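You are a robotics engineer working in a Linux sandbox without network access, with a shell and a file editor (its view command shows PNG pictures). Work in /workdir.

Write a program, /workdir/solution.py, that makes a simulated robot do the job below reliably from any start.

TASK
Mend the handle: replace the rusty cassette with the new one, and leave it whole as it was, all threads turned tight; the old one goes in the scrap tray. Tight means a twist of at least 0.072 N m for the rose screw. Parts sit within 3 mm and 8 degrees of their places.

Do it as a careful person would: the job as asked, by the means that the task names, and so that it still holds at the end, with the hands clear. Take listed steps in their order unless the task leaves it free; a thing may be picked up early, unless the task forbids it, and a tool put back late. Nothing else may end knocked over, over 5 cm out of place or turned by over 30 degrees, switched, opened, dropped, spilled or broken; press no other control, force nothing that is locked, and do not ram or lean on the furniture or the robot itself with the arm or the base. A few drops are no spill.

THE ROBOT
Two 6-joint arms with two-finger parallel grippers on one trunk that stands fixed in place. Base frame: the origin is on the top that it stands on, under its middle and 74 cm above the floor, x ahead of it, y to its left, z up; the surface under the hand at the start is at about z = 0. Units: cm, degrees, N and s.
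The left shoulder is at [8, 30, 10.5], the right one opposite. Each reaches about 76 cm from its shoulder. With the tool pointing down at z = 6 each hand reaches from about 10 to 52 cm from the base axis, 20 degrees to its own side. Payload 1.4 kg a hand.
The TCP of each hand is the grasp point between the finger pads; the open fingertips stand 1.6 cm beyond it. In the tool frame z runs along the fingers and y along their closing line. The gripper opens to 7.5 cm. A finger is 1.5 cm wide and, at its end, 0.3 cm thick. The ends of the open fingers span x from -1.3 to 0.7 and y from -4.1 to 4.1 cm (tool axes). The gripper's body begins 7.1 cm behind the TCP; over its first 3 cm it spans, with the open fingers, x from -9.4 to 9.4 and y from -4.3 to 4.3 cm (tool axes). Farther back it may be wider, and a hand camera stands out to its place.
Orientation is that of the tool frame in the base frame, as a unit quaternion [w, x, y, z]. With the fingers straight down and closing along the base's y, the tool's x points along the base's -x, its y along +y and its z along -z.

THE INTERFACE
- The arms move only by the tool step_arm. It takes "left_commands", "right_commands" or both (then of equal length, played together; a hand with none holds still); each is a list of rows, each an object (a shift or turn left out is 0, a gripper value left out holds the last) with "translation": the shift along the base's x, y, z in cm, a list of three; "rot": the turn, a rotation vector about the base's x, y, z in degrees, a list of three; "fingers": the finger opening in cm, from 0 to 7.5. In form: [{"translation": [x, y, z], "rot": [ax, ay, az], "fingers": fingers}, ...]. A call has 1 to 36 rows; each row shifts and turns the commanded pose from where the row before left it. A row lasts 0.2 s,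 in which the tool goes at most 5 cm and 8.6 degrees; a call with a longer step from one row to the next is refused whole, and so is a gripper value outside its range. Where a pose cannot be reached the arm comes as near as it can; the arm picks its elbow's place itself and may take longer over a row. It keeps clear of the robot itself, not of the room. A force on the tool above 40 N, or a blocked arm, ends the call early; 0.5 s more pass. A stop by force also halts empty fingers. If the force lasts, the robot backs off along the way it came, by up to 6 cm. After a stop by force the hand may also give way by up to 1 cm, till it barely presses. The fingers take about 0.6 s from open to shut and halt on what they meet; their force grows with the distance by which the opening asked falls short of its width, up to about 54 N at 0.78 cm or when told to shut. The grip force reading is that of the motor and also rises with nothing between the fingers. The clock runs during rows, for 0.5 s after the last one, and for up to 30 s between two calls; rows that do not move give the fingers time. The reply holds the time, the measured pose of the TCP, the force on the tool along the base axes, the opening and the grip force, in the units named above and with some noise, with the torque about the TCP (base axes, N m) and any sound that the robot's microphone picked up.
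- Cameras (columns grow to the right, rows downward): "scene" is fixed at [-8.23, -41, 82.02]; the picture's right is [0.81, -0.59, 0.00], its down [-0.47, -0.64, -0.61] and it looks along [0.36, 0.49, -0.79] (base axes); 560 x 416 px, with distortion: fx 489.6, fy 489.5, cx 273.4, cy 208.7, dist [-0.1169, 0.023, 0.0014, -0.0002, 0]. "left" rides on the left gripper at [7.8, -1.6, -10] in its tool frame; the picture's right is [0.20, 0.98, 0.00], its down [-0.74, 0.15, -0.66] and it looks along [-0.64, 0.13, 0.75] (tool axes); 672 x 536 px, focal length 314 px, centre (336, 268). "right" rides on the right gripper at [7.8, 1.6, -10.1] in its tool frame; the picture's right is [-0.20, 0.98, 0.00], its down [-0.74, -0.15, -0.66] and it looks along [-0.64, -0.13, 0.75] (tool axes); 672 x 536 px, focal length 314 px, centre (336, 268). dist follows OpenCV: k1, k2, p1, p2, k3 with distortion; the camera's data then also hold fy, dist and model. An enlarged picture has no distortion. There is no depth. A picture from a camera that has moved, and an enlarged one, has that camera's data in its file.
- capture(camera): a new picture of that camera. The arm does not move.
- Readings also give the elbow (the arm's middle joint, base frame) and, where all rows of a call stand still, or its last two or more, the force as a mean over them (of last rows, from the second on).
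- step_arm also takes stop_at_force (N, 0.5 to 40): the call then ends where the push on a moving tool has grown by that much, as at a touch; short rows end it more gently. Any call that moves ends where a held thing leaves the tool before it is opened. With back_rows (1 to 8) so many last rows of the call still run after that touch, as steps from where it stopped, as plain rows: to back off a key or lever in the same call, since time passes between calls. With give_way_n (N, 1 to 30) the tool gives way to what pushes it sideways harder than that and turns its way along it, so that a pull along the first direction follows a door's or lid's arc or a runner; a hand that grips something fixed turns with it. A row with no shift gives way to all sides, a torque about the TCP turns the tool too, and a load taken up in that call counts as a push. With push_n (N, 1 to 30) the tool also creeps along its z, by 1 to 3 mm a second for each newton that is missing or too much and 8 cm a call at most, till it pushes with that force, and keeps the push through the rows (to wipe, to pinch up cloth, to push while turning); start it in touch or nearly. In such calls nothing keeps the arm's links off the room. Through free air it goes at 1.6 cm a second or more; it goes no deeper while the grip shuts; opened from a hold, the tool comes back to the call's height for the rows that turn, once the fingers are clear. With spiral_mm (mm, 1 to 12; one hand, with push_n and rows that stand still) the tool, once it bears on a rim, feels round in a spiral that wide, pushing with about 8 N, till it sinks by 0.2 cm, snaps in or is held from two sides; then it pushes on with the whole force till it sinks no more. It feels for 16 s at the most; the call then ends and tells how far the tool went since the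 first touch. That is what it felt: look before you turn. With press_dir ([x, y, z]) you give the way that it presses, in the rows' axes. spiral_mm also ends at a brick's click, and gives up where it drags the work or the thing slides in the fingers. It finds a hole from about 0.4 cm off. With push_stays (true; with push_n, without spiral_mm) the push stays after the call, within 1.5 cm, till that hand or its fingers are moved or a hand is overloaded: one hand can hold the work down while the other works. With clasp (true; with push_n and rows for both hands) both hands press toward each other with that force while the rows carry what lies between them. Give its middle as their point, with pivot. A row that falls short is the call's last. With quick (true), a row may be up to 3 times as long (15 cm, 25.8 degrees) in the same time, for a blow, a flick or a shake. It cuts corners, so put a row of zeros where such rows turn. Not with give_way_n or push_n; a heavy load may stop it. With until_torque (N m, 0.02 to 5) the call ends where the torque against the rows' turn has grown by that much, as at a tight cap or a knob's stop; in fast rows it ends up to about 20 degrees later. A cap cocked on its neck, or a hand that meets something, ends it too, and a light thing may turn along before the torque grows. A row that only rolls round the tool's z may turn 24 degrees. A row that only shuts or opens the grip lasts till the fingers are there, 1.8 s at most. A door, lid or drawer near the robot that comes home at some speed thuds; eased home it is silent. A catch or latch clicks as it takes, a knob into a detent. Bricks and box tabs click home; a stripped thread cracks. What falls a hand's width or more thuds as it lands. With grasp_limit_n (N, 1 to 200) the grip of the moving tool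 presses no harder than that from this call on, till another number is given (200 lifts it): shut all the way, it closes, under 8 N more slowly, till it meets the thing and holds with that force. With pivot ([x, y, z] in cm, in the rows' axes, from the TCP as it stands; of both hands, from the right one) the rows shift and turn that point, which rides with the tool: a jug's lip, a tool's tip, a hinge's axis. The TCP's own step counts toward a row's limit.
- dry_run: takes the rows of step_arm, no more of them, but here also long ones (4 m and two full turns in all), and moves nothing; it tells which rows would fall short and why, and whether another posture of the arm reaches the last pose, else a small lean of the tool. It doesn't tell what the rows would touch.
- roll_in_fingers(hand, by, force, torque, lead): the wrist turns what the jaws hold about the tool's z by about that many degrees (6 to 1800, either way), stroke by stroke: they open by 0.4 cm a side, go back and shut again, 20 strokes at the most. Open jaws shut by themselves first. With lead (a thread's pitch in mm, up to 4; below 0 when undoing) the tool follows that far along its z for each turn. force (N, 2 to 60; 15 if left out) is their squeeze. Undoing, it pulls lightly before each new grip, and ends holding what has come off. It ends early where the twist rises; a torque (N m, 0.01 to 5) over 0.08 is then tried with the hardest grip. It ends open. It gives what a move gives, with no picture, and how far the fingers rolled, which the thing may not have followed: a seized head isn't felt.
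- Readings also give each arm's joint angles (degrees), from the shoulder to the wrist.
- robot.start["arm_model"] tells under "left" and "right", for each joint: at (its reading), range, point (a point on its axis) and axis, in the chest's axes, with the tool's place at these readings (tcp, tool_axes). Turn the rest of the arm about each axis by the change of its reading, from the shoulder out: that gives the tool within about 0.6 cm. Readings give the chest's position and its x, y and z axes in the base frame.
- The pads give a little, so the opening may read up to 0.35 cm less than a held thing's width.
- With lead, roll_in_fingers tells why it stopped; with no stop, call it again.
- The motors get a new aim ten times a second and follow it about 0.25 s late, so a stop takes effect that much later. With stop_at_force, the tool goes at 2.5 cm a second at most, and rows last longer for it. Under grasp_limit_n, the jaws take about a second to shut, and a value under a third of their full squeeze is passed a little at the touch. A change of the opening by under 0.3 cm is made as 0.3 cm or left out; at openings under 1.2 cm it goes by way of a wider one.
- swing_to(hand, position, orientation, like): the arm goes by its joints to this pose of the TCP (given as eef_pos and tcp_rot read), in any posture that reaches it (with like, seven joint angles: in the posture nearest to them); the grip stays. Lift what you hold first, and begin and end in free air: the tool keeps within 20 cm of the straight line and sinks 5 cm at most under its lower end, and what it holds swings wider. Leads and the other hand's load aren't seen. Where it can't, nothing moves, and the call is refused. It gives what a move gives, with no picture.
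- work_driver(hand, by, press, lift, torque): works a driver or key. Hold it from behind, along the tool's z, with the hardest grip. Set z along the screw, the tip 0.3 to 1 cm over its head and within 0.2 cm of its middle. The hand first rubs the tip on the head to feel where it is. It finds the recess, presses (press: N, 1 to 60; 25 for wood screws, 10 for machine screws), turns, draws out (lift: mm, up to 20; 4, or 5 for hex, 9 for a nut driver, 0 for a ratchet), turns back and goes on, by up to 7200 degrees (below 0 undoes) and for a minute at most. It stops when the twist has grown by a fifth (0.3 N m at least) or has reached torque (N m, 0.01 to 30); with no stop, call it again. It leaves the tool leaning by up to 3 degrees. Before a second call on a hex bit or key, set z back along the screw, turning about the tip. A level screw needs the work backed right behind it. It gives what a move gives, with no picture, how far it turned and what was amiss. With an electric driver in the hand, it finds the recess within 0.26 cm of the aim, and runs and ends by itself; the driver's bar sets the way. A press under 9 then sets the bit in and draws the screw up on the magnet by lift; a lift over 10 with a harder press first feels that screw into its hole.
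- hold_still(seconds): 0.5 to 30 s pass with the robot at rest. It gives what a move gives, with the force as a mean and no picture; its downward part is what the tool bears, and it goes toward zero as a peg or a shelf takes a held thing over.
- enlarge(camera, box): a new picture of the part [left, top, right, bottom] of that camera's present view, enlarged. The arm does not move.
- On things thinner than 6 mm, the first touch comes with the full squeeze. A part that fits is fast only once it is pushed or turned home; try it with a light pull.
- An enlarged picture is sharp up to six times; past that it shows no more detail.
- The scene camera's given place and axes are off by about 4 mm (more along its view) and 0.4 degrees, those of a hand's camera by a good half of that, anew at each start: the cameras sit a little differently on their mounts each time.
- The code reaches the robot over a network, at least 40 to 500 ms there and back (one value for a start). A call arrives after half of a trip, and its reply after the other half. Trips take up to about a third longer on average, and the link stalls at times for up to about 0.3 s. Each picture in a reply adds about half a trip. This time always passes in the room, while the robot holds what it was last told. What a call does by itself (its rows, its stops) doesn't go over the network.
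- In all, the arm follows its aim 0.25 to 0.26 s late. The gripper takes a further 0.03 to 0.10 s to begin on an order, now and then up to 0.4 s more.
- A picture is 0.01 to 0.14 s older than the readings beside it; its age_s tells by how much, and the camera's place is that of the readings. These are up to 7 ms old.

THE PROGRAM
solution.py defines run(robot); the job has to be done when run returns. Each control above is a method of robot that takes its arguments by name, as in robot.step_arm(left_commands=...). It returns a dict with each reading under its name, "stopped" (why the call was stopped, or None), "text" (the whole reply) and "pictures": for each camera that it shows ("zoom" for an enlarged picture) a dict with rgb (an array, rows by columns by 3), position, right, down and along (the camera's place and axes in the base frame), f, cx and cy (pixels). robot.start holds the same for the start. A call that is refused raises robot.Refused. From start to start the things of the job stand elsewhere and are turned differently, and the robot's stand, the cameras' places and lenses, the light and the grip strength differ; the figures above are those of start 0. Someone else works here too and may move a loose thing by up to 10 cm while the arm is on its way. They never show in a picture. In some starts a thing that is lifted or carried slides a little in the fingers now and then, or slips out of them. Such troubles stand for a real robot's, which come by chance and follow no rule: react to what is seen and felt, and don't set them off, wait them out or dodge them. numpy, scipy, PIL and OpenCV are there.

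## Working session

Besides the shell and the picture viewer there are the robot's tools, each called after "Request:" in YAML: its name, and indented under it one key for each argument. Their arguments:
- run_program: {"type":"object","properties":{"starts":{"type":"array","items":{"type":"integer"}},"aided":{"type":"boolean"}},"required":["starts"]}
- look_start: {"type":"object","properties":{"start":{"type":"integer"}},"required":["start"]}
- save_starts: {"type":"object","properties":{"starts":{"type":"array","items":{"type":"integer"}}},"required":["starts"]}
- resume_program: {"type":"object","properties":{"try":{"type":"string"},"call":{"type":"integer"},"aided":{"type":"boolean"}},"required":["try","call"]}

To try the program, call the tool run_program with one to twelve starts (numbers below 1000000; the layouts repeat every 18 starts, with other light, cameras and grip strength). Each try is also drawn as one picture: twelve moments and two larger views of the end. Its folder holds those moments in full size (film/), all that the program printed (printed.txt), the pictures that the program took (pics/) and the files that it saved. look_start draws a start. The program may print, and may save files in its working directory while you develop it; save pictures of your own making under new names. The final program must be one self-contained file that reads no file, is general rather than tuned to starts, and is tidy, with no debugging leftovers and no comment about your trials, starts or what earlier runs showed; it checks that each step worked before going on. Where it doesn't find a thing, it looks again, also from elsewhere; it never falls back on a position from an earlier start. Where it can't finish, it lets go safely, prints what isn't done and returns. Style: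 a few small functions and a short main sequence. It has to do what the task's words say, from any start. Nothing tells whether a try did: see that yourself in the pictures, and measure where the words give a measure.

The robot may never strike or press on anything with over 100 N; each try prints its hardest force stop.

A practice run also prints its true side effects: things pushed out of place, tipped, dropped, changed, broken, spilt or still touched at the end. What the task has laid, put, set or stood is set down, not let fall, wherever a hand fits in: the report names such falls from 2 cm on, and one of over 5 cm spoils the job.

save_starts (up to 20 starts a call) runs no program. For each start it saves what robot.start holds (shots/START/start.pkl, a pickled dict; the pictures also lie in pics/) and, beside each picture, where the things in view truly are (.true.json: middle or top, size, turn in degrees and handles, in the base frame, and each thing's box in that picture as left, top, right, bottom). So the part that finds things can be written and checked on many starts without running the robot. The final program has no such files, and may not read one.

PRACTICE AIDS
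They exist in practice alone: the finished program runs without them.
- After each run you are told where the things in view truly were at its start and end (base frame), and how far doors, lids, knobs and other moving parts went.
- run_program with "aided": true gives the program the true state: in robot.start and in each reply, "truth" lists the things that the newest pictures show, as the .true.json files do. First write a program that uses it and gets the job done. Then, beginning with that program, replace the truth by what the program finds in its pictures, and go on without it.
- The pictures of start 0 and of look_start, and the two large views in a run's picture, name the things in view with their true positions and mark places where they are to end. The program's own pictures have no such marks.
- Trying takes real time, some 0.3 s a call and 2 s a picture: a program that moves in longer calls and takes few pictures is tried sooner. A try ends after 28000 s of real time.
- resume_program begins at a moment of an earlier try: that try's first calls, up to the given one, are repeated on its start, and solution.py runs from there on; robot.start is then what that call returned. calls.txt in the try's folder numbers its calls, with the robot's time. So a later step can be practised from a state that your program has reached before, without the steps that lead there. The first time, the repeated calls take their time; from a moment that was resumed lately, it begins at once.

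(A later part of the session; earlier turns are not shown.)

```bash
cd /workdir && cat src/4_job.py
```

```text
# ---------------------------------------------------------------- the things

# Table, door, latch, tabs, screw stand and spindle.
FIXED = [(np.eye(4), *solid) for solid in [
    (0, 0, 0, 0, 200, -.4), (-7, 7, -6, 15, 0, DOOR_TOP - .4), (-1.5, 1.5, -7.6, -6, 0, 3), (-9.4, 9.4, 3, 6, 0, 1),
    (7.5, 14.5, -15.5, -12.5, .3, 1.9), (-.4, .4, -.4, .4, 0, SPINDLE_TOP)]]
FINGER = np.array([[x, thick * side, z] for z, thick, back, front in [
    (1.6, .35, -.6, .6), (.4, .6, -1.5, .7), (-1, 1.1, -2.8, 1), (-2.5, 1.8, -4, 1.5), (-4, 2.5, -5, 2)]
    for x in np.linspace(back, front, 5) for side in (0, 1)])
BODY = grid(np.linspace(-4.5, 9.4, 15), np.linspace(-4.3, 4.3, 9), [-7.1])
CAMERA = np.array([7.8, 0, -10])
LIGHT, NARROW, WIDE = .65, 1.45, 3   # openings round a screw: a light grip, between strokes, and at first
ABOVE_SCREW = PLATE_TOP + 1.3   # the fingertips' height between two strokes
SLIPS = [pose([0, 0, out]) @ about(np.array([0, 0, 1.2]), [0, tip, 0])   # how a part may have moved in the fingers
         for out in (0, .4, .8, 1.2) for tip in (0, -6, 6, -12, 12, -20, 20)]
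SPINDLE_PLAY = .035         # of the plate, each way
HEAD = .87                  # a screw head's width
PUSH = .4                   # aimed so far beyond its play, the plate lies against the spindle
PLAY_OPEN = 1.4             # the fingers come round a part with so much to spare


def near(A, B, period, within=.3):
    """Whether two poses are the same, to so much on the spindle and twice that elsewhere."""
    return (norm((A - B)[:3, 3]) < within * (1 if on_spindle(B) else 3)
            and abs(wrap(yaw_of(A) - yaw_of(B), period)) < (8 if on_spindle(B) else 16))


def hand_points(opening):
    finger = FINGER + [0, opening / 2, 0]
    return np.r_[finger, finger * [1, -1, 1], BODY]


def clear(points, solids, margin=.25):
    return not any(((outside(apply(inv(T), points), *box) < radius + margin) & (points[:, 2] < top + .05)).any()
                   for T, *box, radius, top in solids)


def way_out(T):
    """How far a part at T has to go straight up to be free."""
    return SPINDLE_TOP + .4 - T[2, 3] if on_spindle(T) else 3


def grasp(part, yaw, lean):
    """The tool's pose in the part's frame."""
    return pose([0, 0, part.tip + .55 * np.sin(np.radians(lean))], down(yaw, lean)) @ pose([0, 0, -TIP])


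def spots(places, z, yaws=range(0, 360, 30)):
    return [flat(x, y, z, yaw) for x, y in places for yaw in yaws]


def corners():
    """Places on the door's corners where the plate's screws hang free on both sides."""
    inward = np.sign(DOOR.mean(0) - DOOR)
    return [flat(*(corner + .56 * way), heading(way) + turn) for corner, way in zip(DOOR, inward) for turn in (0, 180)]


def hanging(view, T):
    """How far each screw in the plate at T hangs from where it is lifted out of its thread."""
    return np.array(screw_heads(view, T, TIGHT_TOP - DOOR_TOP - 1))[:, :2] + SPINDLE_PLAY


def fit_of(offsets):
    """The plate's yaw that brings its screws over their threads, and what is left, in shares of what they bear."""
    x, y = offsets[0] - offsets[1]
    yaw = np.degrees(x / np.ptp(SCREWS))
    return yaw, np.max(abs(np.r_[offsets.mean(0) - SPINDLE_PLAY * abs(yaw) / 6, y, yaw]) / [.045, .045, .045, 4])


def retried(work):
    """Lets work on a screw begin anew from above when it fails."""
    def tries(job, *args):
        for _ in range(3):
            try:
                return work(job, *args)
            except Failed as trouble:
                print(f"A screw: {trouble}.")
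                job.hand.grip(max(job.hand.width, NARROW))
                job.hand.rise(11)
        raise Failed("a screw could not be turned")
    return tries


# ---------------------------------------------------------------- the work

class Job:
    def __init__(self, robot):
        self.robot = robot
        self.hands = [Hand(robot, side) for side in ("left", "right")]
        self.hand = self.hands[1]   # the one at work
        self.load = None        # the part that it was last to move
        self.held = None        # that part's pose in the tool's frame while it is held
        *self.parts, self.tray = handle_parts()
        self.lever, self.cover, self.plate, self.rusty, self.new = self.parts
        for part in self.parts[:4]:
            part.T = part.mounted()[0]
        self.origin = None      # of the door's frame
        self.sighted = None     # the yaw at a screw for which the hand's errors are known
        self.tried = []         # poses of the tool that something was in the way of
        self.view = None        # the last close look

    # ---- hands

    def use(self, hand):
        if hand is not self.hand:
            self.hand.stand_aside()
        self.hand = hand

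    def use_nearest(self, point):
        if self.held is None:
            self.use(min(self.hands, key=lambda hand: norm(point - hand.base[:2]) - 8 * (hand is self.hand)))

    def withdraw(self):
        """Sets down what is still held, lets go and takes the hand away."""
        if self.held is not None:
            with suppress(Failed):
                self.park(self.load)
        hand = self.hand
        if self.held is not None:
            hand.move(raised(hand.tool, -hand.tool[2, 3]), speed=.4, stop_at_force=8)
        hand.grip(min(7.5, hand.width + .7))
        with suppress(Failed):
            hand.rise(TRAVEL)
            hand.stand_aside()

    def look_at(self, point, turn=0, short=2):
        """Takes the hand to where its camera looks down on the point."""
        hand = self.hand
        towards = np.r_[min(point[0], 12), point[1]] - hand.base[:2]
        spot = hand.base[:2] + unit(towards) * np.clip(norm(towards) - short, 15, 44)
        hand.travel(pose([*spot, 15], down(heading(towards) + turn, 8)))

    # ---- finding things

    def survey(self):
        """Finds the door, and lets each hand learn its errors by it."""
        scene = View(self.robot.start["pictures"]["scene"])
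        self.origin = match_door(scene, grid(np.arange(15, 45, .7), np.arange(-35, 25, .7), [0], [0]))[:3, 3]
        print("door", self.origin, true_things("rose cover"))  #DEV
        for hand in self.hands:
            hand.origin = self.origin
        for hand in self.hands:
            self.use(hand)
            hand.grip(7.5)
            seen, tips = 0, [side for side in (1, -1) if not hand.sight_tip(side)]
            for turn, short in ((0, 4), (45, 2), (-45, 2), (20, 8), (-20, 0), (0, 10)):
                self.look_at([0, 4.5], turn, short)
                seen += hand.sight_door(first=not seen)
                tips = [side for side in tips if not hand.sight_tip(side)]
                if seen >= 3 and not tips:
                    break
            print("   tips left", tips, hand.error[MOUNT])  #DEV
            if not seen:
                raise Failed(f"the {hand.side} hand does not see the door")

    def close_look(self, part, guesses, reach=1, turn=10):
        """The part's pose near one of the guesses by an enlarged picture, or None."""
        self.view = view = self.hand.zoom(apply(guesses[0], np.concatenate(part.bodies)), reach + .3)
        found = part.measure(view, guesses, reach, turn)
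        report(self, part, view, guesses[0], found)  #DEV
        return found if found is not None and found[2, 3] > min(T[2, 3] for T in guesses) - .8 else None

    def spot(self, part):
        """Looks for the part from where the hand is. Tells whether it was found."""
        view, known = self.hand.look(), part.T is not None
        report(self, part, view, None, None)  #DEV
        guesses = part.likely(view, resting(part, self.origin, yaw_of(part.T) if known else 0))
        if known:
            guesses = [T for T in (part.T, *part.mounted()[:1]) if view.shows(view.project(T[:3, 3]))] + guesses
        for T in guesses:
            T = self.close_look(part, [T], 1.2, 44 if part is self.plate else 90)
            if T is not None and all(other.likeness(view, T) < part.likeness(view, T) + .2
                                     for other in self.parts if abs(other.radius - part.radius) < .2):
                part.T = T
                return True
        return False

    def find(self, part):
        """Looks for the part where it was or seems to be, then all over the table."""
        scene = View(self.robot.capture(camera="scene")["pictures"]["scene"])
        scene.T = pose(-self.origin) @ scene.T
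        hints = [T[:2, 3] for T in (part.T, *part.likely(scene, resting(part, self.origin))[:1]) if T is not None]
        table = grid([16, 28, 40], np.arange(-40, 40, 14)) - self.origin[:2]
        for point in hints + sorted(table, key=lambda point: norm(point - (hints + [0])[0])):
            self.use_nearest(point)
            self.look_at(point)
            self.hand.sight_door()
            if self.spot(part):
                return
        raise Failed(f"the {part.name} cannot be found")

    def locate(self, part):
        T = self.close_look(part, [part.T])
        if T is None:
            raise Failed("it is not where it was")
        part.T = T

    def see_held(self, part):
        """Notes how the part truly sits in the fingers."""
        T = self.close_look(part, [self.hand.tool @ slip @ self.held for slip in SLIPS], .25)
        if T is not None:
            self.held = inv(self.hand.tool) @ T

    # ---- planning

    def others(self, part):
        return [other for other in self.parts if other is not part and other.T is not None]

    def solids(self, part):
        """What stands in the way of a hand that moves the part."""
        pole = (pose(-self.origin), 0, 0, 0, 0, 5.5, 99)
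        walls = [] if self.tray.T is None else [(self.tray.T, *box, .1, self.tray.height) for box in (
            (-6, 6, 5, 5), (-6, 6, -5, -5), (6, 6, -5, 5), (-6, -6, -5, 5))]
        return FIXED + [pole] + walls + [other.solid() for other in self.others(part)]

    def parking(self, part):
        """The free places on the door at which the part can be left."""
        if part is self.lever:
            places = spots([(-5.6, -8), (5.6, -8)], .8, [0])
        elif part is self.plate:
            places = corners()
        else:
            places = spots([(4, 7), (-4, 7), (0, 11.8)], DOOR_TOP, range(0, 360, 30))
        body = part.band(-9, 0, .4)
        for room in (5, 2, 0):  # for the hand that takes the new cassette
            solids = [(other.T, *other.box, other.radius + room * (other is self.new), 99)
                      for other in self.others(part) if not on_spindle(other.T)]
            if free := [place for place in places if clear(apply(place, body), solids, .5)]:
                return free
        raise Failed("there is no room for it")

    def cost(self, hand, tool):
        """The effort of a pose of the tool, which is more where it was tried in vain."""
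        return hand.effort(tool) + 6 * sum(norm((tool - tried)[:3, 3]) < 1 and norm(tool[:, 0] - tried[:, 0]) < .4
                                           for tried in self.tried)

    def usable(self, hand, part, T, G, spare=1):
        """Whether the hand, with the grasp G, can take the part up from T or leave it there."""
        tool = T @ G
        farther = pose(spare * np.r_[unit(tool[:2, 3] - hand.base[:2]), 0]) @ tool
        lift = TRAVEL - tool[2, 3] if part is self.plate and spare > 0 else way_out(T)
        return (clear(apply(tool, hand_points(2 * part.radius + PLAY_OPEN)), self.solids(part), .3 * spare)
                and norm(apply(tool, CAMERA)[:2] - hand.base[:2]) > 9 + spare
                and all(hand.reaches(each, 5 + 4 * spare) for each in (tool, raised(farther, lift))))

    def plans(self, part, T, places):
        """The hands and grasps that can take a part from T to one of the places, the easiest first."""
        for lean in (0, 7, 14, 21, 28):
            ways = [(hand, grasp(part, yaw, lean)) for hand in self.hands for yaw in part.yaws]
            for hand, G in sorted(ways, key=lambda way: self.cost(way[0], T @ way[1]) + min(
                    way[0].effort(place @ way[1]) for place in places)):
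                if self.usable(hand, part, T, G) and any(self.usable(hand, part, place, G) for place in places):
                    yield hand, G

    def stops(self, part, places):
        """The places, and then spots on the door from which a new grip takes the part to one of them."""
        yield places
        for spot in self.parking(part):
            if next(self.plans(part, spot, places), None):
                yield [spot]

    def choose_grasp(self, part, places):
        for goals in self.stops(part, places):
            for way in self.plans(part, part.T, goals):
                return way
        raise Failed("no hand can take it where it has to go")

    def choose_place(self, part, places):
        G = inv(self.held)
        for goals in chain(self.stops(part, places), [self.parking(part)]):
            for place in sorted(goals, key=lambda place: self.cost(self.hand, place @ G)):
                if self.usable(self.hand, part, place, G, spare=0):
                    return place
        raise Failed("the hand cannot put it down anywhere")

    # ---- moving parts

    def bring(self, part, places, within=.3):
        """Takes the part to one of the places(), through whatever happens to it on the way."""
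        self.load, self.tried, laid, balks = part, [], False, 0
        for _ in range(10):
            try:
                if self.held is None:
                    if (laid or part is self.new) and any(near(part.T, T, part.period, within) for T in places()):
                        return
                    self.pick(part, places())
                    balks = 0
                if self.held is not None:
                    laid = False
                    self.put(part, self.choose_place(part, places() if balks < 2 else self.parking(part)))
                    laid = True
            except Failed as trouble:
                print(f"The {part.name}: {trouble}.")
                balks += 1
                self.recover(part)
                if isinstance(trouble, Stuck) and part is self.plate:
                    for y in SCREWS:
                        self.undo(y, THREAD - 2)
        raise Failed(f"the {part.name} could not be moved")

    def park(self, part):
        self.bring(part, lambda: self.parking(part))

    def mount(self, part):
        self.bring(part, part.mounted)

    def mount_plate(self):
        for _ in range(6):
            self.centre_screws()
            try:
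                return self.mount(self.plate)
            except Askew as trouble:
                print(f"The plate: {trouble}.")
                self.park(self.plate)
        raise Failed("the screws do not enter their threads")

    def scrap(self, part):
        def places():
            middle = self.tray.T[:2, 3]
            return spots([middle + .8 * unit(hand.base[:2] - middle) for hand in self.hands], .4)

        self.bring(part, places, .7)
< truncated lines 323-376 >
...eed=.4, stop_at_force=force)
            print("   lowered", self.hand.force, (self.hand.tool - goal)[:3, 3], rotvec(self.hand.tool[:3, :3] @ goal[:3, :3].T))  #DEV
            if (self.hand.tool - goal)[2, 3] < slack:
                return
        self.tried.append(goal)
        raise Failed("something is in the way down")

    def put(self, part, place):
        hand = self.hand
        print("   to", place[:3, 3], round(yaw_of(place)), "yaw", round(yaw_of(place @ inv(self.held))), TRUTH.get("t"), "call", TRUTH.get("n"))  #DEV
        hand.travel(raised(place, way_out(place) + .5) @ inv(self.held))
        hand.sight_door()
        if part is self.rusty and place[2, 3] < DOOR_TOP:
            place = pose(self.tray_shift()) @ place
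        self.see_held(part)
        goal = place @ inv(self.held)
        if not self.holds(part) or not self.usable(hand, part, place, inv(self.held), spare=-.5):
            raise Failed("it has slid in the fingers")
        hand.settle(raised(goal, way_out(place) - .1 if on_spindle(place) else 2), .05)
        if part is self.plate and on_spindle(place):
            goal = self.lower_screws(place)
        if part.snaps and on_spindle(place):
            self.snap_home(goal)
        else:
            self.lower(goal, .25 if on_spindle(place) else .8, beyond=.2)
            hand.move(raised(goal, max(0, (hand.tool - goal)[2, 3])))
        part.T, self.held = place, None
        hand.grip(min(7.5, 2 * part.radius + PLAY_OPEN))
        hand.move(raised(goal, way_out(place)))
        self.locate(part)
        if part is self.plate and on_spindle(place) and not all(self.stands(LOOSE_TOP)):
            raise Askew("a screw has missed its thread")

    def lift_screws(self):
        """Lifts the plate level and in a corner of its play, so that it takes both screws up in a known place."""
        hand = self.hand
        self.see_held(self.plate)
        seen = hand.tool @ self.held
        goal = flat(*seen[:3, 3], 180 * round(yaw_of(seen) / 180)) @ pose([PUSH, PUSH, .22]) @ inv(self.held)
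        hand.move(goal)
        hand.turn_to(goal)
        screws(hand, "lift", True)  #DEV
        hand.move(raised(goal, 1.2), speed=.65)

    def lower_screws(self, place):
        """Lowers the plate in the same corner till its screws are in. Gives the tool's goal."""
        hand = self.hand
        self.lower(raised(place, 3) @ inv(self.held), .3)
        for height in (1.9, 1.15):
            self.see_held(self.plate)
            yaw, amiss = fit_of(hanging(self.view, hand.tool @ self.held))
            print("   own", *hanging(self.view, hand.tool @ self.held) - SPINDLE_PLAY, "yaw", round(yaw, 1), "amiss", round(amiss, 2))  #DEV
            if not amiss < 1.25:
                raise Askew("its screws do not hang right")
            goal = place @ flat(PUSH, PUSH, 0, yaw) @ inv(self.held)
            self.lower(raised(goal, height), .3)
            hand.turn_to(goal)
        self.close_look(self.plate, [hand.tool @ self.held]); dump("last", hand, hand.look(), goal=goal, held=self.held); screws(hand, "drop", True)  #DEV
        hand.move(raised(goal, .18), speed=1)
        dump("down", hand, hand.look(), goal=goal, held=self.held)  #DEV
        return goal

    def tray_shift(self):
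        """How far the tray under the hand is from where it was taken to be."""
        expected = self.tray.T
        found = self.close_look(self.tray, [expected])
        if found is not None:
            self.tray.T = found
        elif not self.spot(self.tray):
            self.find(self.tray)
            raise Failed("the tray was not under it")
        if not near(self.tray.T, expected, 180, .7):
            raise Failed("the tray has moved")
        return (self.tray.T - expected)[:3, 3]

    def snap_home(self, goal):
        """Presses harder and harder till the part is heard to snap."""
        hand = self.hand
        hand.heard = ""
        self.lower(goal, .8, beyond=.2)
        for depth in np.arange(1, 3, .3):
            pressed = hand.move(raised(goal, -depth), speed=.2)
            print("   pressed", hand.force, (hand.tool - goal)[:3, 3], hand.width)  #DEV
            if "snap" in hand.heard or not pressed:
                break
        hand.move(raised(hand.tool, .1))
        if "snap" not in hand.heard:
            raise Failed("it does not snap home")

    # ---- screws

    def centre_screws(self):
        """Sees to it that the screws hang rightly in the parked plate."""
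        gap = .3
        for _ in range(12):
            self.find(self.plate)
            offsets = hanging(self.view, self.plate.T)
            print("   hang", *offsets, np.round(fit_of(offsets), 2))  #DEV
            if fit_of(offsets)[1] < 1:
                return
            if not any(near(self.plate.T, corner, 180, .13) for corner in corners()):
                self.park(self.plate)
            elif not np.isnan(offsets).any():
                worse = norm(offsets * [1, 2], axis=1).argmax()
                with suppress(Failed):
                    gap = self.push_screw(worse, offsets[worse], gap)
        raise Failed("the screws do not hang rightly in the plate")

    def push_screw(self, index, offset, gap):
        """Closes the fingers farther and farther, so high over the plate, till one has pushed the head into place.

        Gives the gap for the next time: more if they dragged the plate, and less if they missed the head."""
        plate, way = self.plate, -unit(offset)
        spot = [*[0, SCREWS[index]] + .3 * way - SPINDLE_PLAY, plate.height + gap + TIP]
        ways = [(hand, pose(spot, down(heading(way) + turn))) for hand in self.hands for turn in (90, -90)]
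        ways = [(hand, G) for hand, G in ways if hand.reaches(plate.T @ G)
                and clear(apply(plate.T @ G, hand_points(WIDE)), self.solids(plate))]
        if not ways:
            raise Failed("no hand reaches the screw")
        hand, G = min(ways, key=lambda way: way[0].effort(plate.T @ way[1]) - 3 * (way[0] is self.hand))
        self.use(hand)
        hand.travel(raised(plate.T @ G, 2), fingers=WIDE)
        hand.sight_door()
        self.locate(plate)
        hand.settle(flat(*plate.T[:3, 3] + [0, 0, .6], yaw_of(plate.T)) @ G)
        self.locate(plate)
        hand.settle(flat(*plate.T[:3, 3], yaw_of(plate.T)) @ G, .05)
        opening, before = HEAD + 2 * (.3 + .1), plate.T
        for _ in range(8):
            hand.step([{"fingers": opening + more} for more in (1.05, .7, .35, 0)] + [{}, {"fingers": WIDE}, {}])
            self.locate(plate)
            left = -hanging(self.view, plate.T)[index] @ way
            print("   pushed", round(opening, 2), round(left, 3), hanging(self.view, plate.T)[index], (inv(plate.T @ G) @ hand.tool)[:3, 3])  #DEV
            dragged = norm((plate.T - before)[:2, 3]) > .16
            if dragged or not left > .015:
                break
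            opening = max(opening - 1.8 * left, HEAD + .1)
        hand.rise(hand.tool[2, 3] + 2)
        return gap + .07 * dragged - .07 * (opening == HEAD + .1 and left > norm(offset) / 2 and not dragged)

    def choose_stroke(self, y):
        """Takes the hand that can turn farthest at the screw. Gives the yaws of its stroke to the left."""
        def stroke(hand):
            runs = groupby(range(-88, 89, 8), lambda yaw: hand.reaches(at_screw(y * 1.4, yaw, ABOVE_SCREW)))
            return max((list(run) for reached, run in runs if reached), key=len, default=[])

        self.use(max(self.hands, key=lambda hand: len(stroke(hand)) + 2 * (hand is self.hand)))
        yaws = stroke(self.hand)
        if len(yaws) < 6:
            raise Failed("no hand reaches the screws")
        return steps(yaws[0], yaws[-1])

    def feel_plate(self, y, yaw):
        """Lowers the fingers round the screw. Gives the height at which they touch the plate."""
        hand, self.sighted = self.hand, None
        hand.travel(at_screw(y, yaw, SPINDLE_TOP + 1.5), fingers=WIDE)
        hand.sight_door()
        way = [hand.within_reach(at_screw(y, yaw, z)) for z in (SPINDLE_TOP + .3, 7.6)]
        hand.follow(way, speed=.5, stop_at_force=10)
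        hand.settle(way[-1], .05)
        hand.move(at_screw(y, yaw, PLATE_TOP + .4), speed=.3, stop_at_force=8)
        for force in (4, 4, 6):
            hand.move(at_screw(y, yaw, PLATE_TOP - .5), speed=.1, stop_at_force=force)
            print("   touch", hand.force, hand.tool[:3, 3])  #DEV
            if hand.tool[2, 3] - TIP < PLATE_TOP + .17:
                break
        if abs(hand.tool[2, 3] - TIP - PLATE_TOP) > .3:
            raise Failed("the fingers do not come down round the screw")
        return hand.tool[2, 3] - TIP

    def stroke(self, y, yaws, z, pace=25, grip=0, press=0, **options):
        """Grips the screw with the tips at height z and turns it through the yaws. Tells whether it held it."""
        hand = self.hand
        self.roll_back(y, yaws[0])
        if self.sighted != yaws[0]:
            hand.sight_door()
            hand.settle(at_screw(y, yaws[0], ABOVE_SCREW))
        rows = hand.rows([at_screw(y, yaws[0], z)], .8) + [{}, {"fingers": grip}]
        turn = [at_screw(y, yaw, z - press) for yaw in yaws[1:]]
        if pace > 8:
            hand.step(rows + hand.rows(turn, turn=pace) + [{}], quick=True)
        elif hand.step(rows + [{}]):
            hand.step(hand.rows(turn, turn=pace) + [{}], **options)
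        print("    ", (hand.tool - at_screw(y, 0, z))[:3, 3], round(z, 2), hand.force, hand.twist, hand.width, TRUTH["t"])  #DEV
        self.sighted = yaws[0] if max(.55, grip + .06) < hand.width < 1 else None
        return self.sighted is not None

    def roll_back(self, y, yaw):
        """Lets go and turns to the yaw, above the screw and away from the spindle."""
        hand = self.hand
        yaws, goal = steps(wrap(yaw_of(hand.tool) - 90 * np.sign(y)), yaw), at_screw(y, yaw, ABOVE_SCREW)
        rows = [{"fingers": max(hand.width, NARROW)}] + hand.rows([at_screw(y * 1.05, yaws[0], ABOVE_SCREW)]) + [{}]
        rows += hand.rows([at_screw(y * 1.4, yaw, ABOVE_SCREW) for yaw in yaws[1:]], turn=25)
        hand.step(rows + hand.rows([goal]) + [{"fingers": NARROW}], quick=True)
        print("  | back", (hand.tool - goal)[:3, 3], hand.force, end="")  #DEV
        if norm((hand.tool - goal)[:3, 3]) > .2 or abs((inv(goal) @ hand.tool)[1, 3]) > .12:
            hand.settle(goal, .1)

    def spin(self, y, yaws, level, out, turns):
        """Turns a screw that stands out by so many turns. After a missed grip it starts from square on.

        One that comes free is held lightly and pressed down, so that it stays in the mouth of its thread."""
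        way, misses = np.sign(yaws[-1] - yaws[0]), 0
        while turns > 0:
            stroke = yaws[np.argmax(abs(yaws) < 52):] if out < .3 or misses else yaws
            care = dict(grip=LIGHT * (out > THREAD - .8), press=.25) if way > 0 and out > .3 else {}
            if self.stroke(y, stroke, level + np.clip(PITCH * out, 0, .3), **care):
                turns, out, misses = turns - np.ptp(stroke) / 360, out + way * np.ptp(stroke) / 360, 0
            elif (misses := misses + 1) > 2:
                raise Failed("the fingers have lost the screw")

    def leave_screw(self, y, yaws):
        self.roll_back(y, square_on(yaws))
        way = [self.hand.within_reach(at_screw(y * 1.4, square_on(yaws), z)) for z in (7, 10)]
        self.hand.follow(way, stop_at_force=15)

    def stands(self, top):
        """For each screw, whether it is seen upright in its hole with its top at that height."""
        self.use_nearest(np.zeros(2))
        self.hand.travel(pose([-2, 0, 13], down(0)))
        self.hand.sight_door()
        view = self.hand.zoom([[0, y, top] for y in SCREWS], 1.5)
        dump("heads", self.hand, view, top=top, plate=np.eye(4))  #DEV
        offsets = screw_heads(view, np.eye(4), top)
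        print("HEADS", top, offsets); screws(self.hand, "truly", True)  #DEV
        return [norm(offset) < .12 for offset in offsets]

    @retried
    def undo(self, y, out=0):
        yaws = self.choose_stroke(y)
        print("SCREW", y, self.hand.side, yaws[0], yaws[-1], TRUTH.get("t"), "call", TRUTH.get("n"))  #DEV
        level = self.feel_plate(y, square_on(yaws))
        self.spin(y, yaws, level, out, THREAD + .8 - out)
        self.stroke(y, square_on(yaws, 20) + np.array([5, -20, -20, 20]), level + .35, pace=8)   # into the thread's mouth
        self.leave_screw(y, yaws)

    @retried
    def tighten(self, y):
        """Runs the screw down, and turns on till the fingers slip."""
        yaws = self.choose_stroke(y)[::-1]
        print("SCREW", y, self.hand.side, yaws[0], yaws[-1], TRUTH.get("t"), "call", TRUTH.get("n"))  #DEV
        level = self.feel_plate(y, square_on(yaws))
        self.spin(y, yaws, level, THREAD - .3, THREAD - 1)
        firm, stops = yaws[np.argmax(abs(yaws) < 52):], 0
        for _ in range(int(4 * 360 / np.ptp(firm))):
            held = self.stroke(y, firm, level + .05, pace=8, until_torque=1.6 * TIGHT)
            stops = stops + 1 if held and self.hand.stopped else 0
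            if stops == 2:
                break
        else:
            raise Failed("the screw does not get tight")
        self.stroke(y, firm[:4], level + .05, pace=5)
        self.leave_screw(y, yaws)
        if not self.stands(TIGHT_TOP)[SCREWS.index(y)]:
            raise Failed("the screw's head is not down on the plate")


def square_on(yaws, room=12):
    return np.clip(0, yaws.min() + room, yaws.max() - room)


def steps(a, b):
    return np.linspace(a, b, int(abs(b - a) / 24) + 2)


def at_screw(y, yaw, z):
    """The tool with its tips at height z round a screw. At yaw 0 the fingers' slim side faces the spindle."""
    return pose([0, y, z + TIP], down(90 * np.sign(y) + yaw))


def run(robot):
    robot = Spy(robot)  #DEV
    job = Job(robot)
    STATE["job"] = job  #DEV
    plan = [
        ("find the door", job.survey),
        ("find the new cassette", job.find, job.new),
        ("find the scrap tray", job.find, job.tray),
        ("pull off the lever", job.park, job.lever),
        ("pull off the cover", job.park, job.cover),
        ("undo the first screw", job.undo, SCREWS[0]),
        ("undo the second screw", job.undo, SCREWS[1]),
        ("lift off the plate", job.park, job.plate),
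        ("scrap the rusty cassette", job.scrap, job.rusty),
        ("fit the new cassette", job.mount, job.new),
        ("fit the plate", job.mount_plate),
        ("tighten the first screw", job.tighten, SCREWS[0]),
        ("tighten the second screw", job.tighten, SCREWS[1]),
        ("press on the cover", job.mount, job.cover),
        ("press on the lever", job.mount, job.lever)]
    for done, (_, step, *things) in enumerate(plan):
        try:
            step(*things)
        except (Failed, robot.Refused) as trouble:
            print(f"Not done, as {trouble}: " + ", ".join(name for name, *_ in plan[done:]) + ".")
            break
    job.withdraw()
```

```bash
cd /workdir && sed -n 318,382p src/4_job.py
```

```text
        def places():
            middle = self.tray.T[:2, 3]
            return spots([middle + .8 * unit(hand.base[:2] - middle) for hand in self.hands], .4)

        self.bring(part, places, .7)

    def holds(self, part):
        return self.held is not None and abs(self.hand.width - 2 * part.radius) < .5

    def recover(self, part):
        """Comes straight up, and looks for the part unless it is still in the fingers."""
        hand = self.hand
        hand.step([{}] * 4)
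        if not self.holds(part):
            self.held = None
            hand.grip(min(7.5, 2 * part.radius + PLAY_OPEN))
        hand.rise(11)
        if self.held is None:
            self.find(part)

    def pick(self, part, places):
        """Takes the part up, unless it turns out to lie otherwise than was planned for."""
        hand, G = self.choose_grasp(part, places)
        print("PLAN", part.name, hand.side, "yaw", round(yaw_of(part.T @ G)), "lean", round(180 - tilt_of(G)), TRUTH.get("t"), "call", TRUTH.get("n"))  #DEV
        self.use(hand)
        self.tried.append(part.T @ G)
        hand.travel(raised(part.T @ G, way_out(part.T)), fingers=min(7.5, 2 * part.radius + PLAY_OPEN))
        self.tried.pop()
        hand.sight_door()
        expected = part.T
        self.locate(part)
        if not near(part.T, expected, part.period, .4):
            return
        goal = part.T @ G
        hand.settle(raised(goal, min(way_out(part.T), part.height + .3)), .12)
        self.lower(goal, .45)
        hand.settle(goal)
        hand.grip(0)
        print("   gripped", hand.width, hand.force, (inv(goal) @ hand.tool)[:3, 3])  #DEV
        self.held = inv(G)
        if not self.holds(part):
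            raise Failed("it is not between the fingers")
        if part is self.plate and on_spindle(part.T):
            self.lift_screws()
        for force in (40, 40) if part.snaps else (15, 25):
            if hand.move(raised(goal, way_out(part.T)), speed=.8, stop_at_force=force) or not self.holds(part):
                break
        else:
            hand.move(goal, speed=.4, stop_at_force=8)
            self.held = None
            raise Stuck("it does not come off")
        print("   lifted", hand.width, hand.force, (inv(raised(goal, way_out(part.T))) @ hand.tool)[:3, 3])  #DEV
        if not self.holds(part):
            raise Failed("it has slipped out of the fingers")

    def lower(self, goal, slack, beyond=0):
        """Goes down to the goal. A stop on the way may be the joints' friction, so it tries again."""
        for force in (8, 8, 12):
            self.hand.move(raised(goal, -beyond), speed=.4, stop_at_force=force)
            print("   lowered", self.hand.force, (self.hand.tool - goal)[:3, 3], rotvec(self.hand.tool[:3, :3] @ goal[:3, :3].T))  #DEV
            if (self.hand.tool - goal)[2, 3] < slack:
                return
        self.tried.append(goal)
        raise Failed("something is in the way down")
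```

```bash
cd /workdir && cat src/2_shape.py
```

```text
# ---------------------------------------------------------------- shapes

def ring(radius, z, y=0, count=48):
    a = np.arange(count) * 2 * np.pi / count
    return np.c_[radius * np.cos(a), y + radius * np.sin(a), z + 0 * a]


def drum(*profile):
    return np.concatenate([ring(radius, z) for radius, z in profile])


def square(side, z):
    return apply(flat(0, 0, z, 45), ring(side / 2 ** .5, 0, count=4))


def bar(half, bottom, top, length, bevel):
    return np.r_[grid([-half, half], [0, length - bevel], [bottom + bevel, top - bevel]),
                 grid([bevel - half, half - bevel], [0, length - bevel], [bottom, top]),
                 grid([bevel - half, half - bevel], [length], [bottom + bevel, top - bevel])]


def along(loops, step=.1):
    """Points at even steps along closed lines, and the line's direction at each."""
    points, directions = [], []
    for loop in loops:
        sides = np.roll(loop, -1, 0) - loop
        ends = np.cumsum(norm(sides, axis=1))
        at = np.arange(step / 2, ends[-1], step)
        side = np.searchsorted(ends, at)
        directions.append(unit(sides[side]))
        points.append(loop[side] + sides[side] - (ends[side] - at)[:, None] * directions[-1])
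    return np.concatenate(points), np.concatenate(directions)


def outline(view, T, bodies):
    """The outline of convex bodies at T as the view shows it, in their own frame."""
    pixels = [view.project(apply(T, body)).astype(np.float32) for body in bodies]
    hulls = [cv2.convexHull(each, returnPoints=False).ravel() for each in pixels]
    parts = []
    for body, hull in zip(bodies, hulls):
        points, directions = along([body[hull]])
        free = [all(cv2.pointPolygonTest(each[other], tuple(pixel), True) < 1 for each, other in zip(pixels, hulls))
                for pixel in view.project(apply(T, points))]
        parts.append((points[free], directions[free]))
    return tuple(map(np.concatenate, zip(*parts)))


def slopes(view, sigma):
    """The colours' gradients as complex numbers, in units of the picture's grain."""
    down_, right = np.gradient(view.blurred(sigma), axis=(0, 1))
    slope = right + 1j * down_
    return slope / (3 * np.median(norm(slope[::4, ::4], axis=-1)) + .003)


def sample_complex(image, pixels):
    return sample(image.real, pixels) + 1j * sample(image.imag, pixels)


def normals(view, points, directions):
    return unit(view.project(points + .01 * directions) - view.project(points)) @ [1j, -1]


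def on_edges(view, T, lines, places, blur):
    """For each of the places in the frame T, how well the lines run along edges there, up to 1."""
    slope = slopes(view, 1.5)
    field = ndimage.gaussian_filter((slope ** 2).sum(-1) / (norm(slope, axis=-1) ** 2 + 1), blur)
    points, ahead = (apply(T, placed(each, places)) for each in (lines[0], lines[0] + lines[1]))
    pixels = view.project(points)
    score = (sample_complex(field, pixels) / normals(view, points, ahead - points) ** 2).real
    return (score * view.shows(pixels)).mean(1)


def peaks(places, score, apart, least):
    """Up to three of the places that score best and lie apart, as poses."""
    for _ in range(3):
        if score.max() > least:
            best = places[score.argmax()]
            peaks.score = score.max()  #DEV
            yield flat(*best)
            score = np.where(norm(places[:, :2] - best[:2], axis=1) < apart, -1, score)


def matches(view, T, lines, places, blur, least=-1):
    """The poses near T at which the lines run best along edges."""
    score = on_edges(view, T, lines, places, blur * view.scale(T[:3, 3]))
    return (T @ place for place in peaks(places, score, .25, least))


def nearest_edges(view, slope, points, directions, reach):
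    """For each point of a line: whether an edge runs near it, its pixel, and the way to its brighter side."""
    normal, offsets = normals(view, points, directions), np.arange(-reach - 1, reach + 2)
    across = np.c_[normal.real, normal.imag]
    pixels = view.project(points)[:, None] + offsets[:, None] * across[:, None]
    turned = sample_complex(slope, pixels) / normal[:, None, None]
    strength, sideways = norm(turned.real, axis=-1), norm(turned.imag, axis=-1)
    crests = ((strength >= np.roll(strength, 1, 1)) & (strength >= np.roll(strength, -1, 1)) & (strength > .7)
              & (sideways < .5 * strength) & (abs(offsets) <= reach) & view.shows(pixels))
    each, peak = np.arange(len(points)), np.argmax(crests * np.log1p(strength) / (1 + (offsets / reach) ** 2), 1)
    before, at, after = (strength[each, peak + i] for i in (-1, 0, 1))
    shift = np.clip((before - after) / 2 / np.minimum(before - 2 * at + after, -1e-6), -1, 1)
    brighter = np.sign(turned.real[each, peak].sum(-1))
    return crests[each, peak], pixels[each, peak] + shift[:, None] * across, brighter[:, None] * across


def fit_edges(view, T, lines_at, doubt, blur):
    """Fits a pose near T, and how far light bleeds over edges. Gives it and the share of the lines seen."""
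    slope, x, doubt = slopes(view, 1.2), np.zeros(7), np.r_[doubt, 1]
    for reach in (8, 5, 3, 2):
        now = T @ nudge(x)
        points, directions = lines_at(now)
        seen, edge, across = nearest_edges(view, slope, apply(now, points), directions @ now[:3, :3].T, reach)

        def misfit(x):
            return ((view.project(apply(T @ nudge(x), points)) - edge) * across).sum(1)[seen] - x[6]

        for _ in range(2):
            weight = 1 / (1 + (3 * misfit(x) / reach) ** 2)
            x = least_squares(lambda x: np.r_[weight * misfit(x) / blur, x / doubt], x, method="lm", ftol=1e-3).x
    fit_edges.x = x  #DEV
    shown = view.shows(view.project(apply(now, points))).mean()
    return T @ nudge(x), np.sum(abs(misfit(x)) < 1.5) / len(points) / max(shown, .7)


@dataclass(eq=False)
class Part:
    """A thing whose frame T lies at the middle of its underside, and has no yaw when it is mounted."""
    name: str
    colours: tuple          # the least and most logarithms of red and blue over green, and of green over the picture's
    radius: float
    height: float
    seat: float = 0         # the height of its underside when mounted
    tip: float = 0          # the fingertips' height over its underside when it is held
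    box: tuple = (0, 0, 0, 0)   # seen from above, it reaches its radius beyond this rectangle
    bodies: tuple = ()      # convex clouds of points
    marks: tuple = ()       # closed lines on its top
    period: int = 180       # it is the same after this turn
    turns: tuple = (0,)     # the yaws at which it is sought
    yaws: tuple = tuple(range(-180, 180, 15))   # from where it can be gripped
    snaps: bool = False     # it is a push fit
    blur: float = 2.5       # the doubt of its edges in pixels
    T: np.ndarray = None

    def mounted(self):
        return [flat(0, 0, self.seat, yaw) for yaw in range(0, 360, self.period)]

    def solid(self):
        return (self.T, *self.box, self.radius, self.T[2, 3] + max(self.height, 1.7))

    def band(self, low, high, step):
        """Points at its top's height that lie between low and high beyond its outline."""
        x0, x1, y0, y1 = np.add(self.box, np.array([-1, 1, -1, 1]) * (self.radius + high))
        points = grid(*(np.linspace(a, b, int((b - a) / step) + 2) for a, b in ((x0, x1), (y0, y1))), [self.height])
        beyond = outside(points, *self.box) - self.radius
        return points[(beyond >= low) & (beyond <= high + .01)]

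    def lines(self, view, T, marks=None):
        lines = [outline(view, T, self.bodies)] + [along([mark]) for mark in self.marks[:marks]]
        return tuple(map(np.concatenate, zip(*lines)))

    def fits(self, view, T, reach, turn, count):
        """So many poses, at most reach and turn from T, that fit its edges, each with the share that it explains."""
        if self.marks and on_spindle(T) and T[2, 3] < SPINDLE_TOP - .8:
            turn = 0    # the spindle holds its yaw, and hides the hole that tells it
        shifts = np.linspace(-reach, reach, 2 * int(reach / .12) + 1)
        doubt = np.array([reach / 2, reach / 2, .2, 3, 3, 6 if turn else .01])
        lines = [each[::3] for each in self.lines(view, T, marks=1 if turn > 15 else None)]
        places = grid(shifts, shifts, [0], range(-12, 13, 2) if any(self.box) else [0])
        for T in islice(matches(view, T, lines, places, .08), count):
            if self.marks:  # the first is round, and the others tell its yaw
                T, share = fit_edges(view, T, lambda T: self.lines(view, T, marks=1), doubt * [1, 1, 1, 1, 1, .01], self.blur)
            if self.marks[1:]:
                T = next(matches(view, T, along(self.marks[1:]), grid([0], [0], [0], range(-turn, turn + 1, 2)), .03))
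            if len(self.marks) != 1:
                T, share = fit_edges(view, T, lambda T: self.lines(view, T), doubt, self.blur)
            yield T, share

    def measure(self, view, guesses, reach, turn):
        """Its pose by its edges, near one of the guesses, or None."""
        best, most = None, 0
        for i, guess in enumerate(guesses):
            for T, share in self.fits(view, guess, reach, turn, 1 if i else 3):
                score = share - .12 * min(norm((T - guess)[:3, 3]) / reach, 1.5)
                if share > .47 and score > most + self.blur / 50:
                    best, most = T, score
                    self.share = share  #DEV
                    if share > .85:
                        return best
        return best

    def alike(self, view):
        """How like the part's colour each pixel is, up to 1."""
        image = view.blurred(.8)
        colours = np.dstack([image[..., [0, 2]] - image[..., 1:2], image[..., 1] - np.percentile(image[..., 1], 60)])
        return np.exp(-norm((colours - np.clip(colours, *self.colours)) / [.1, .1, .2], axis=-1) ** 2).astype(np.float32)

    def likeness(self, view, T):
        return mean_at(view, self.alike(view), self.band(-9, -.3, .8), np.array([[*T[:3, 3], yaw_of(T)]]), .3)[0]

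    def likely(self, view, places):
        """The places at which the picture looks like the part, the best first."""
        alike, step = self.alike(view), 1.6 if self.box[0] else .8
        places = places[view.shows(view.project(places[:, :3])) & (unit(view.T[:3, 3] - places[:, :3])[:, 2] > .55)]
        within = mean_at(view, alike, self.band(-9, -.3, step), places, .3) if len(places) else np.zeros(0)
        places, within = places[within > .4], within[within > .4]
        if not len(places):
            return []
        score = within - mean_at(view, alike, self.band(.8, 1.9, step), places, .1)
        if not any(self.box):
            score += on_edges(view, np.eye(4), along([ring(self.radius, self.height)], .4), places, 2)
        return list(peaks(places, score, 2, .35))


class Tray(Part):
    def mounted(self):
        return []

    def measure(self, view, guesses, reach, turn):
        """The pose nearest to the guess that takes in the ground under its colour, some of which may be hidden, or None."""
        ground = grid(*[np.arange(-12, 12, .2)] * 2, [0], [0]) + [*guesses[0][:2, 3], 0, 0]
        covered = mean_at(view, self.alike(view), grid([0], [0], [0, self.height]), ground, 0) > .75
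        covered = ndimage.binary_opening(covered.reshape(120, 120), iterations=2).ravel()
        if covered.sum() < 900:
            return None
        points = apply(inv(guesses[0]), ground[covered, :3][::7])
        places = grid(*[np.arange(-3, 3.1, .2)] * 2, [0], range(-10, 11, 2))
        within = (outside(placed(points, places), -5.9, 5.9, -4.9, 4.9) == 0).mean(1)
        best = np.argmax(within - norm(places * [.01, .01, 0, .002], axis=1))
        self.share = within[best], covered.sum()  #DEV
        return guesses[0] @ inv(flat(*places[best])) if within[best] > .93 else None


def screw_head(view, T):
    """Where in the frame T the top of a screw's head is; not a number if none is seen near its origin."""
    found = T
    for reach, step in ((.45, .025), (.04, .008)):
        places = grid(*[np.arange(-reach, reach, step)] * 2, [0], [0])
        found = next(matches(view, found, along([ring(.29, 0), ring(.36, 0)], .06), places, .015, .4), None)
        if found is None:
            return np.full(3, np.nan)
    return (inv(T) @ found)[:3, 3]


def screw_heads(view, T, top):
    """How far each screw's head seems to be from its place in the frame T, with its top at that height."""
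    return [screw_head(view, T @ pose([0, y, top])) for y in SCREWS]


def handle_parts():
    brown = (.25, -1.5, -3), (.65, -.5, -1.05)
    cassette = dict(radius=2.44, height=1, seat=3.5, tip=.15, bodies=(drum((2.44, 0), (2.44, 1)),),
                    marks=(ring(2.44, 1), square(.86, 1), *(ring(.3, 1, y) for y in SCREWS)))
    return [
        Part("lever", brown, 1, 4, 6.1, 2, (0, 0, 0, 10), period=360, turns=range(0, 360, 10), yaws=(-90, 90), snaps=True, blur=14,
             bodies=(drum((1.2, 0), (1.2, .3)), drum((1, 0), (1, 3.88), (.85, 4.03)), bar(.85, 2.85, 3.82, 11, .2))),
        Part("cover", brown, 2.84, 2.6, 3.5, .9, period=360, yaws=tuple(range(18, 360, 36)), snaps=True,
             bodies=(drum((2.83, 0), (2.85, 2.25), (2.7, 2.6)),), marks=(ring(.68, 2.6),)),
        Part("plate", ((-.1, -.2, -.8), (.15, .1, -.15)), 2.5, .8, 4.5, .3,
             yaws=(*range(-45, 46, 15), *range(135, 226, 15)),
             bodies=(drum((2.5, 0), (2.5, .8)),), marks=(ring(2.5, .8), square(.86, .8))),
        Part("rusty cassette", ((.5, -1.2, -1.5), (1, -.5, -.2)), **cassette),
        Part("new cassette", ((-2, .15, -1.5), (-.25, 1, .5)), **cassette),
        Tray("tray", ((.9, -1.3, -3), (2.5, .3, 1)), .7, 2.2, box=(-5.3, 5.3, -4.3, 4.3), turns=range(0, 180, 10),
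             bodies=(grid([-9, 9], [-8, 8], [0, 2.2]),))]


def on_spindle(T):
    return norm(T[:2, 3]) < .6


def resting(part, origin, yaw=0):
    """The places (x, y, z, yaw) on the table and the door at which a part may lie."""
    step = .8 if any(part.box) else .35
    places = grid(np.arange(4, 58, step), np.arange(-54, 46, step), [0], np.add(part.turns, yaw)) - np.r_[origin, 0]
    places[outside(places, -7, 7, -6, 15) == 0, 2] = DOOR_TOP
    return places
```

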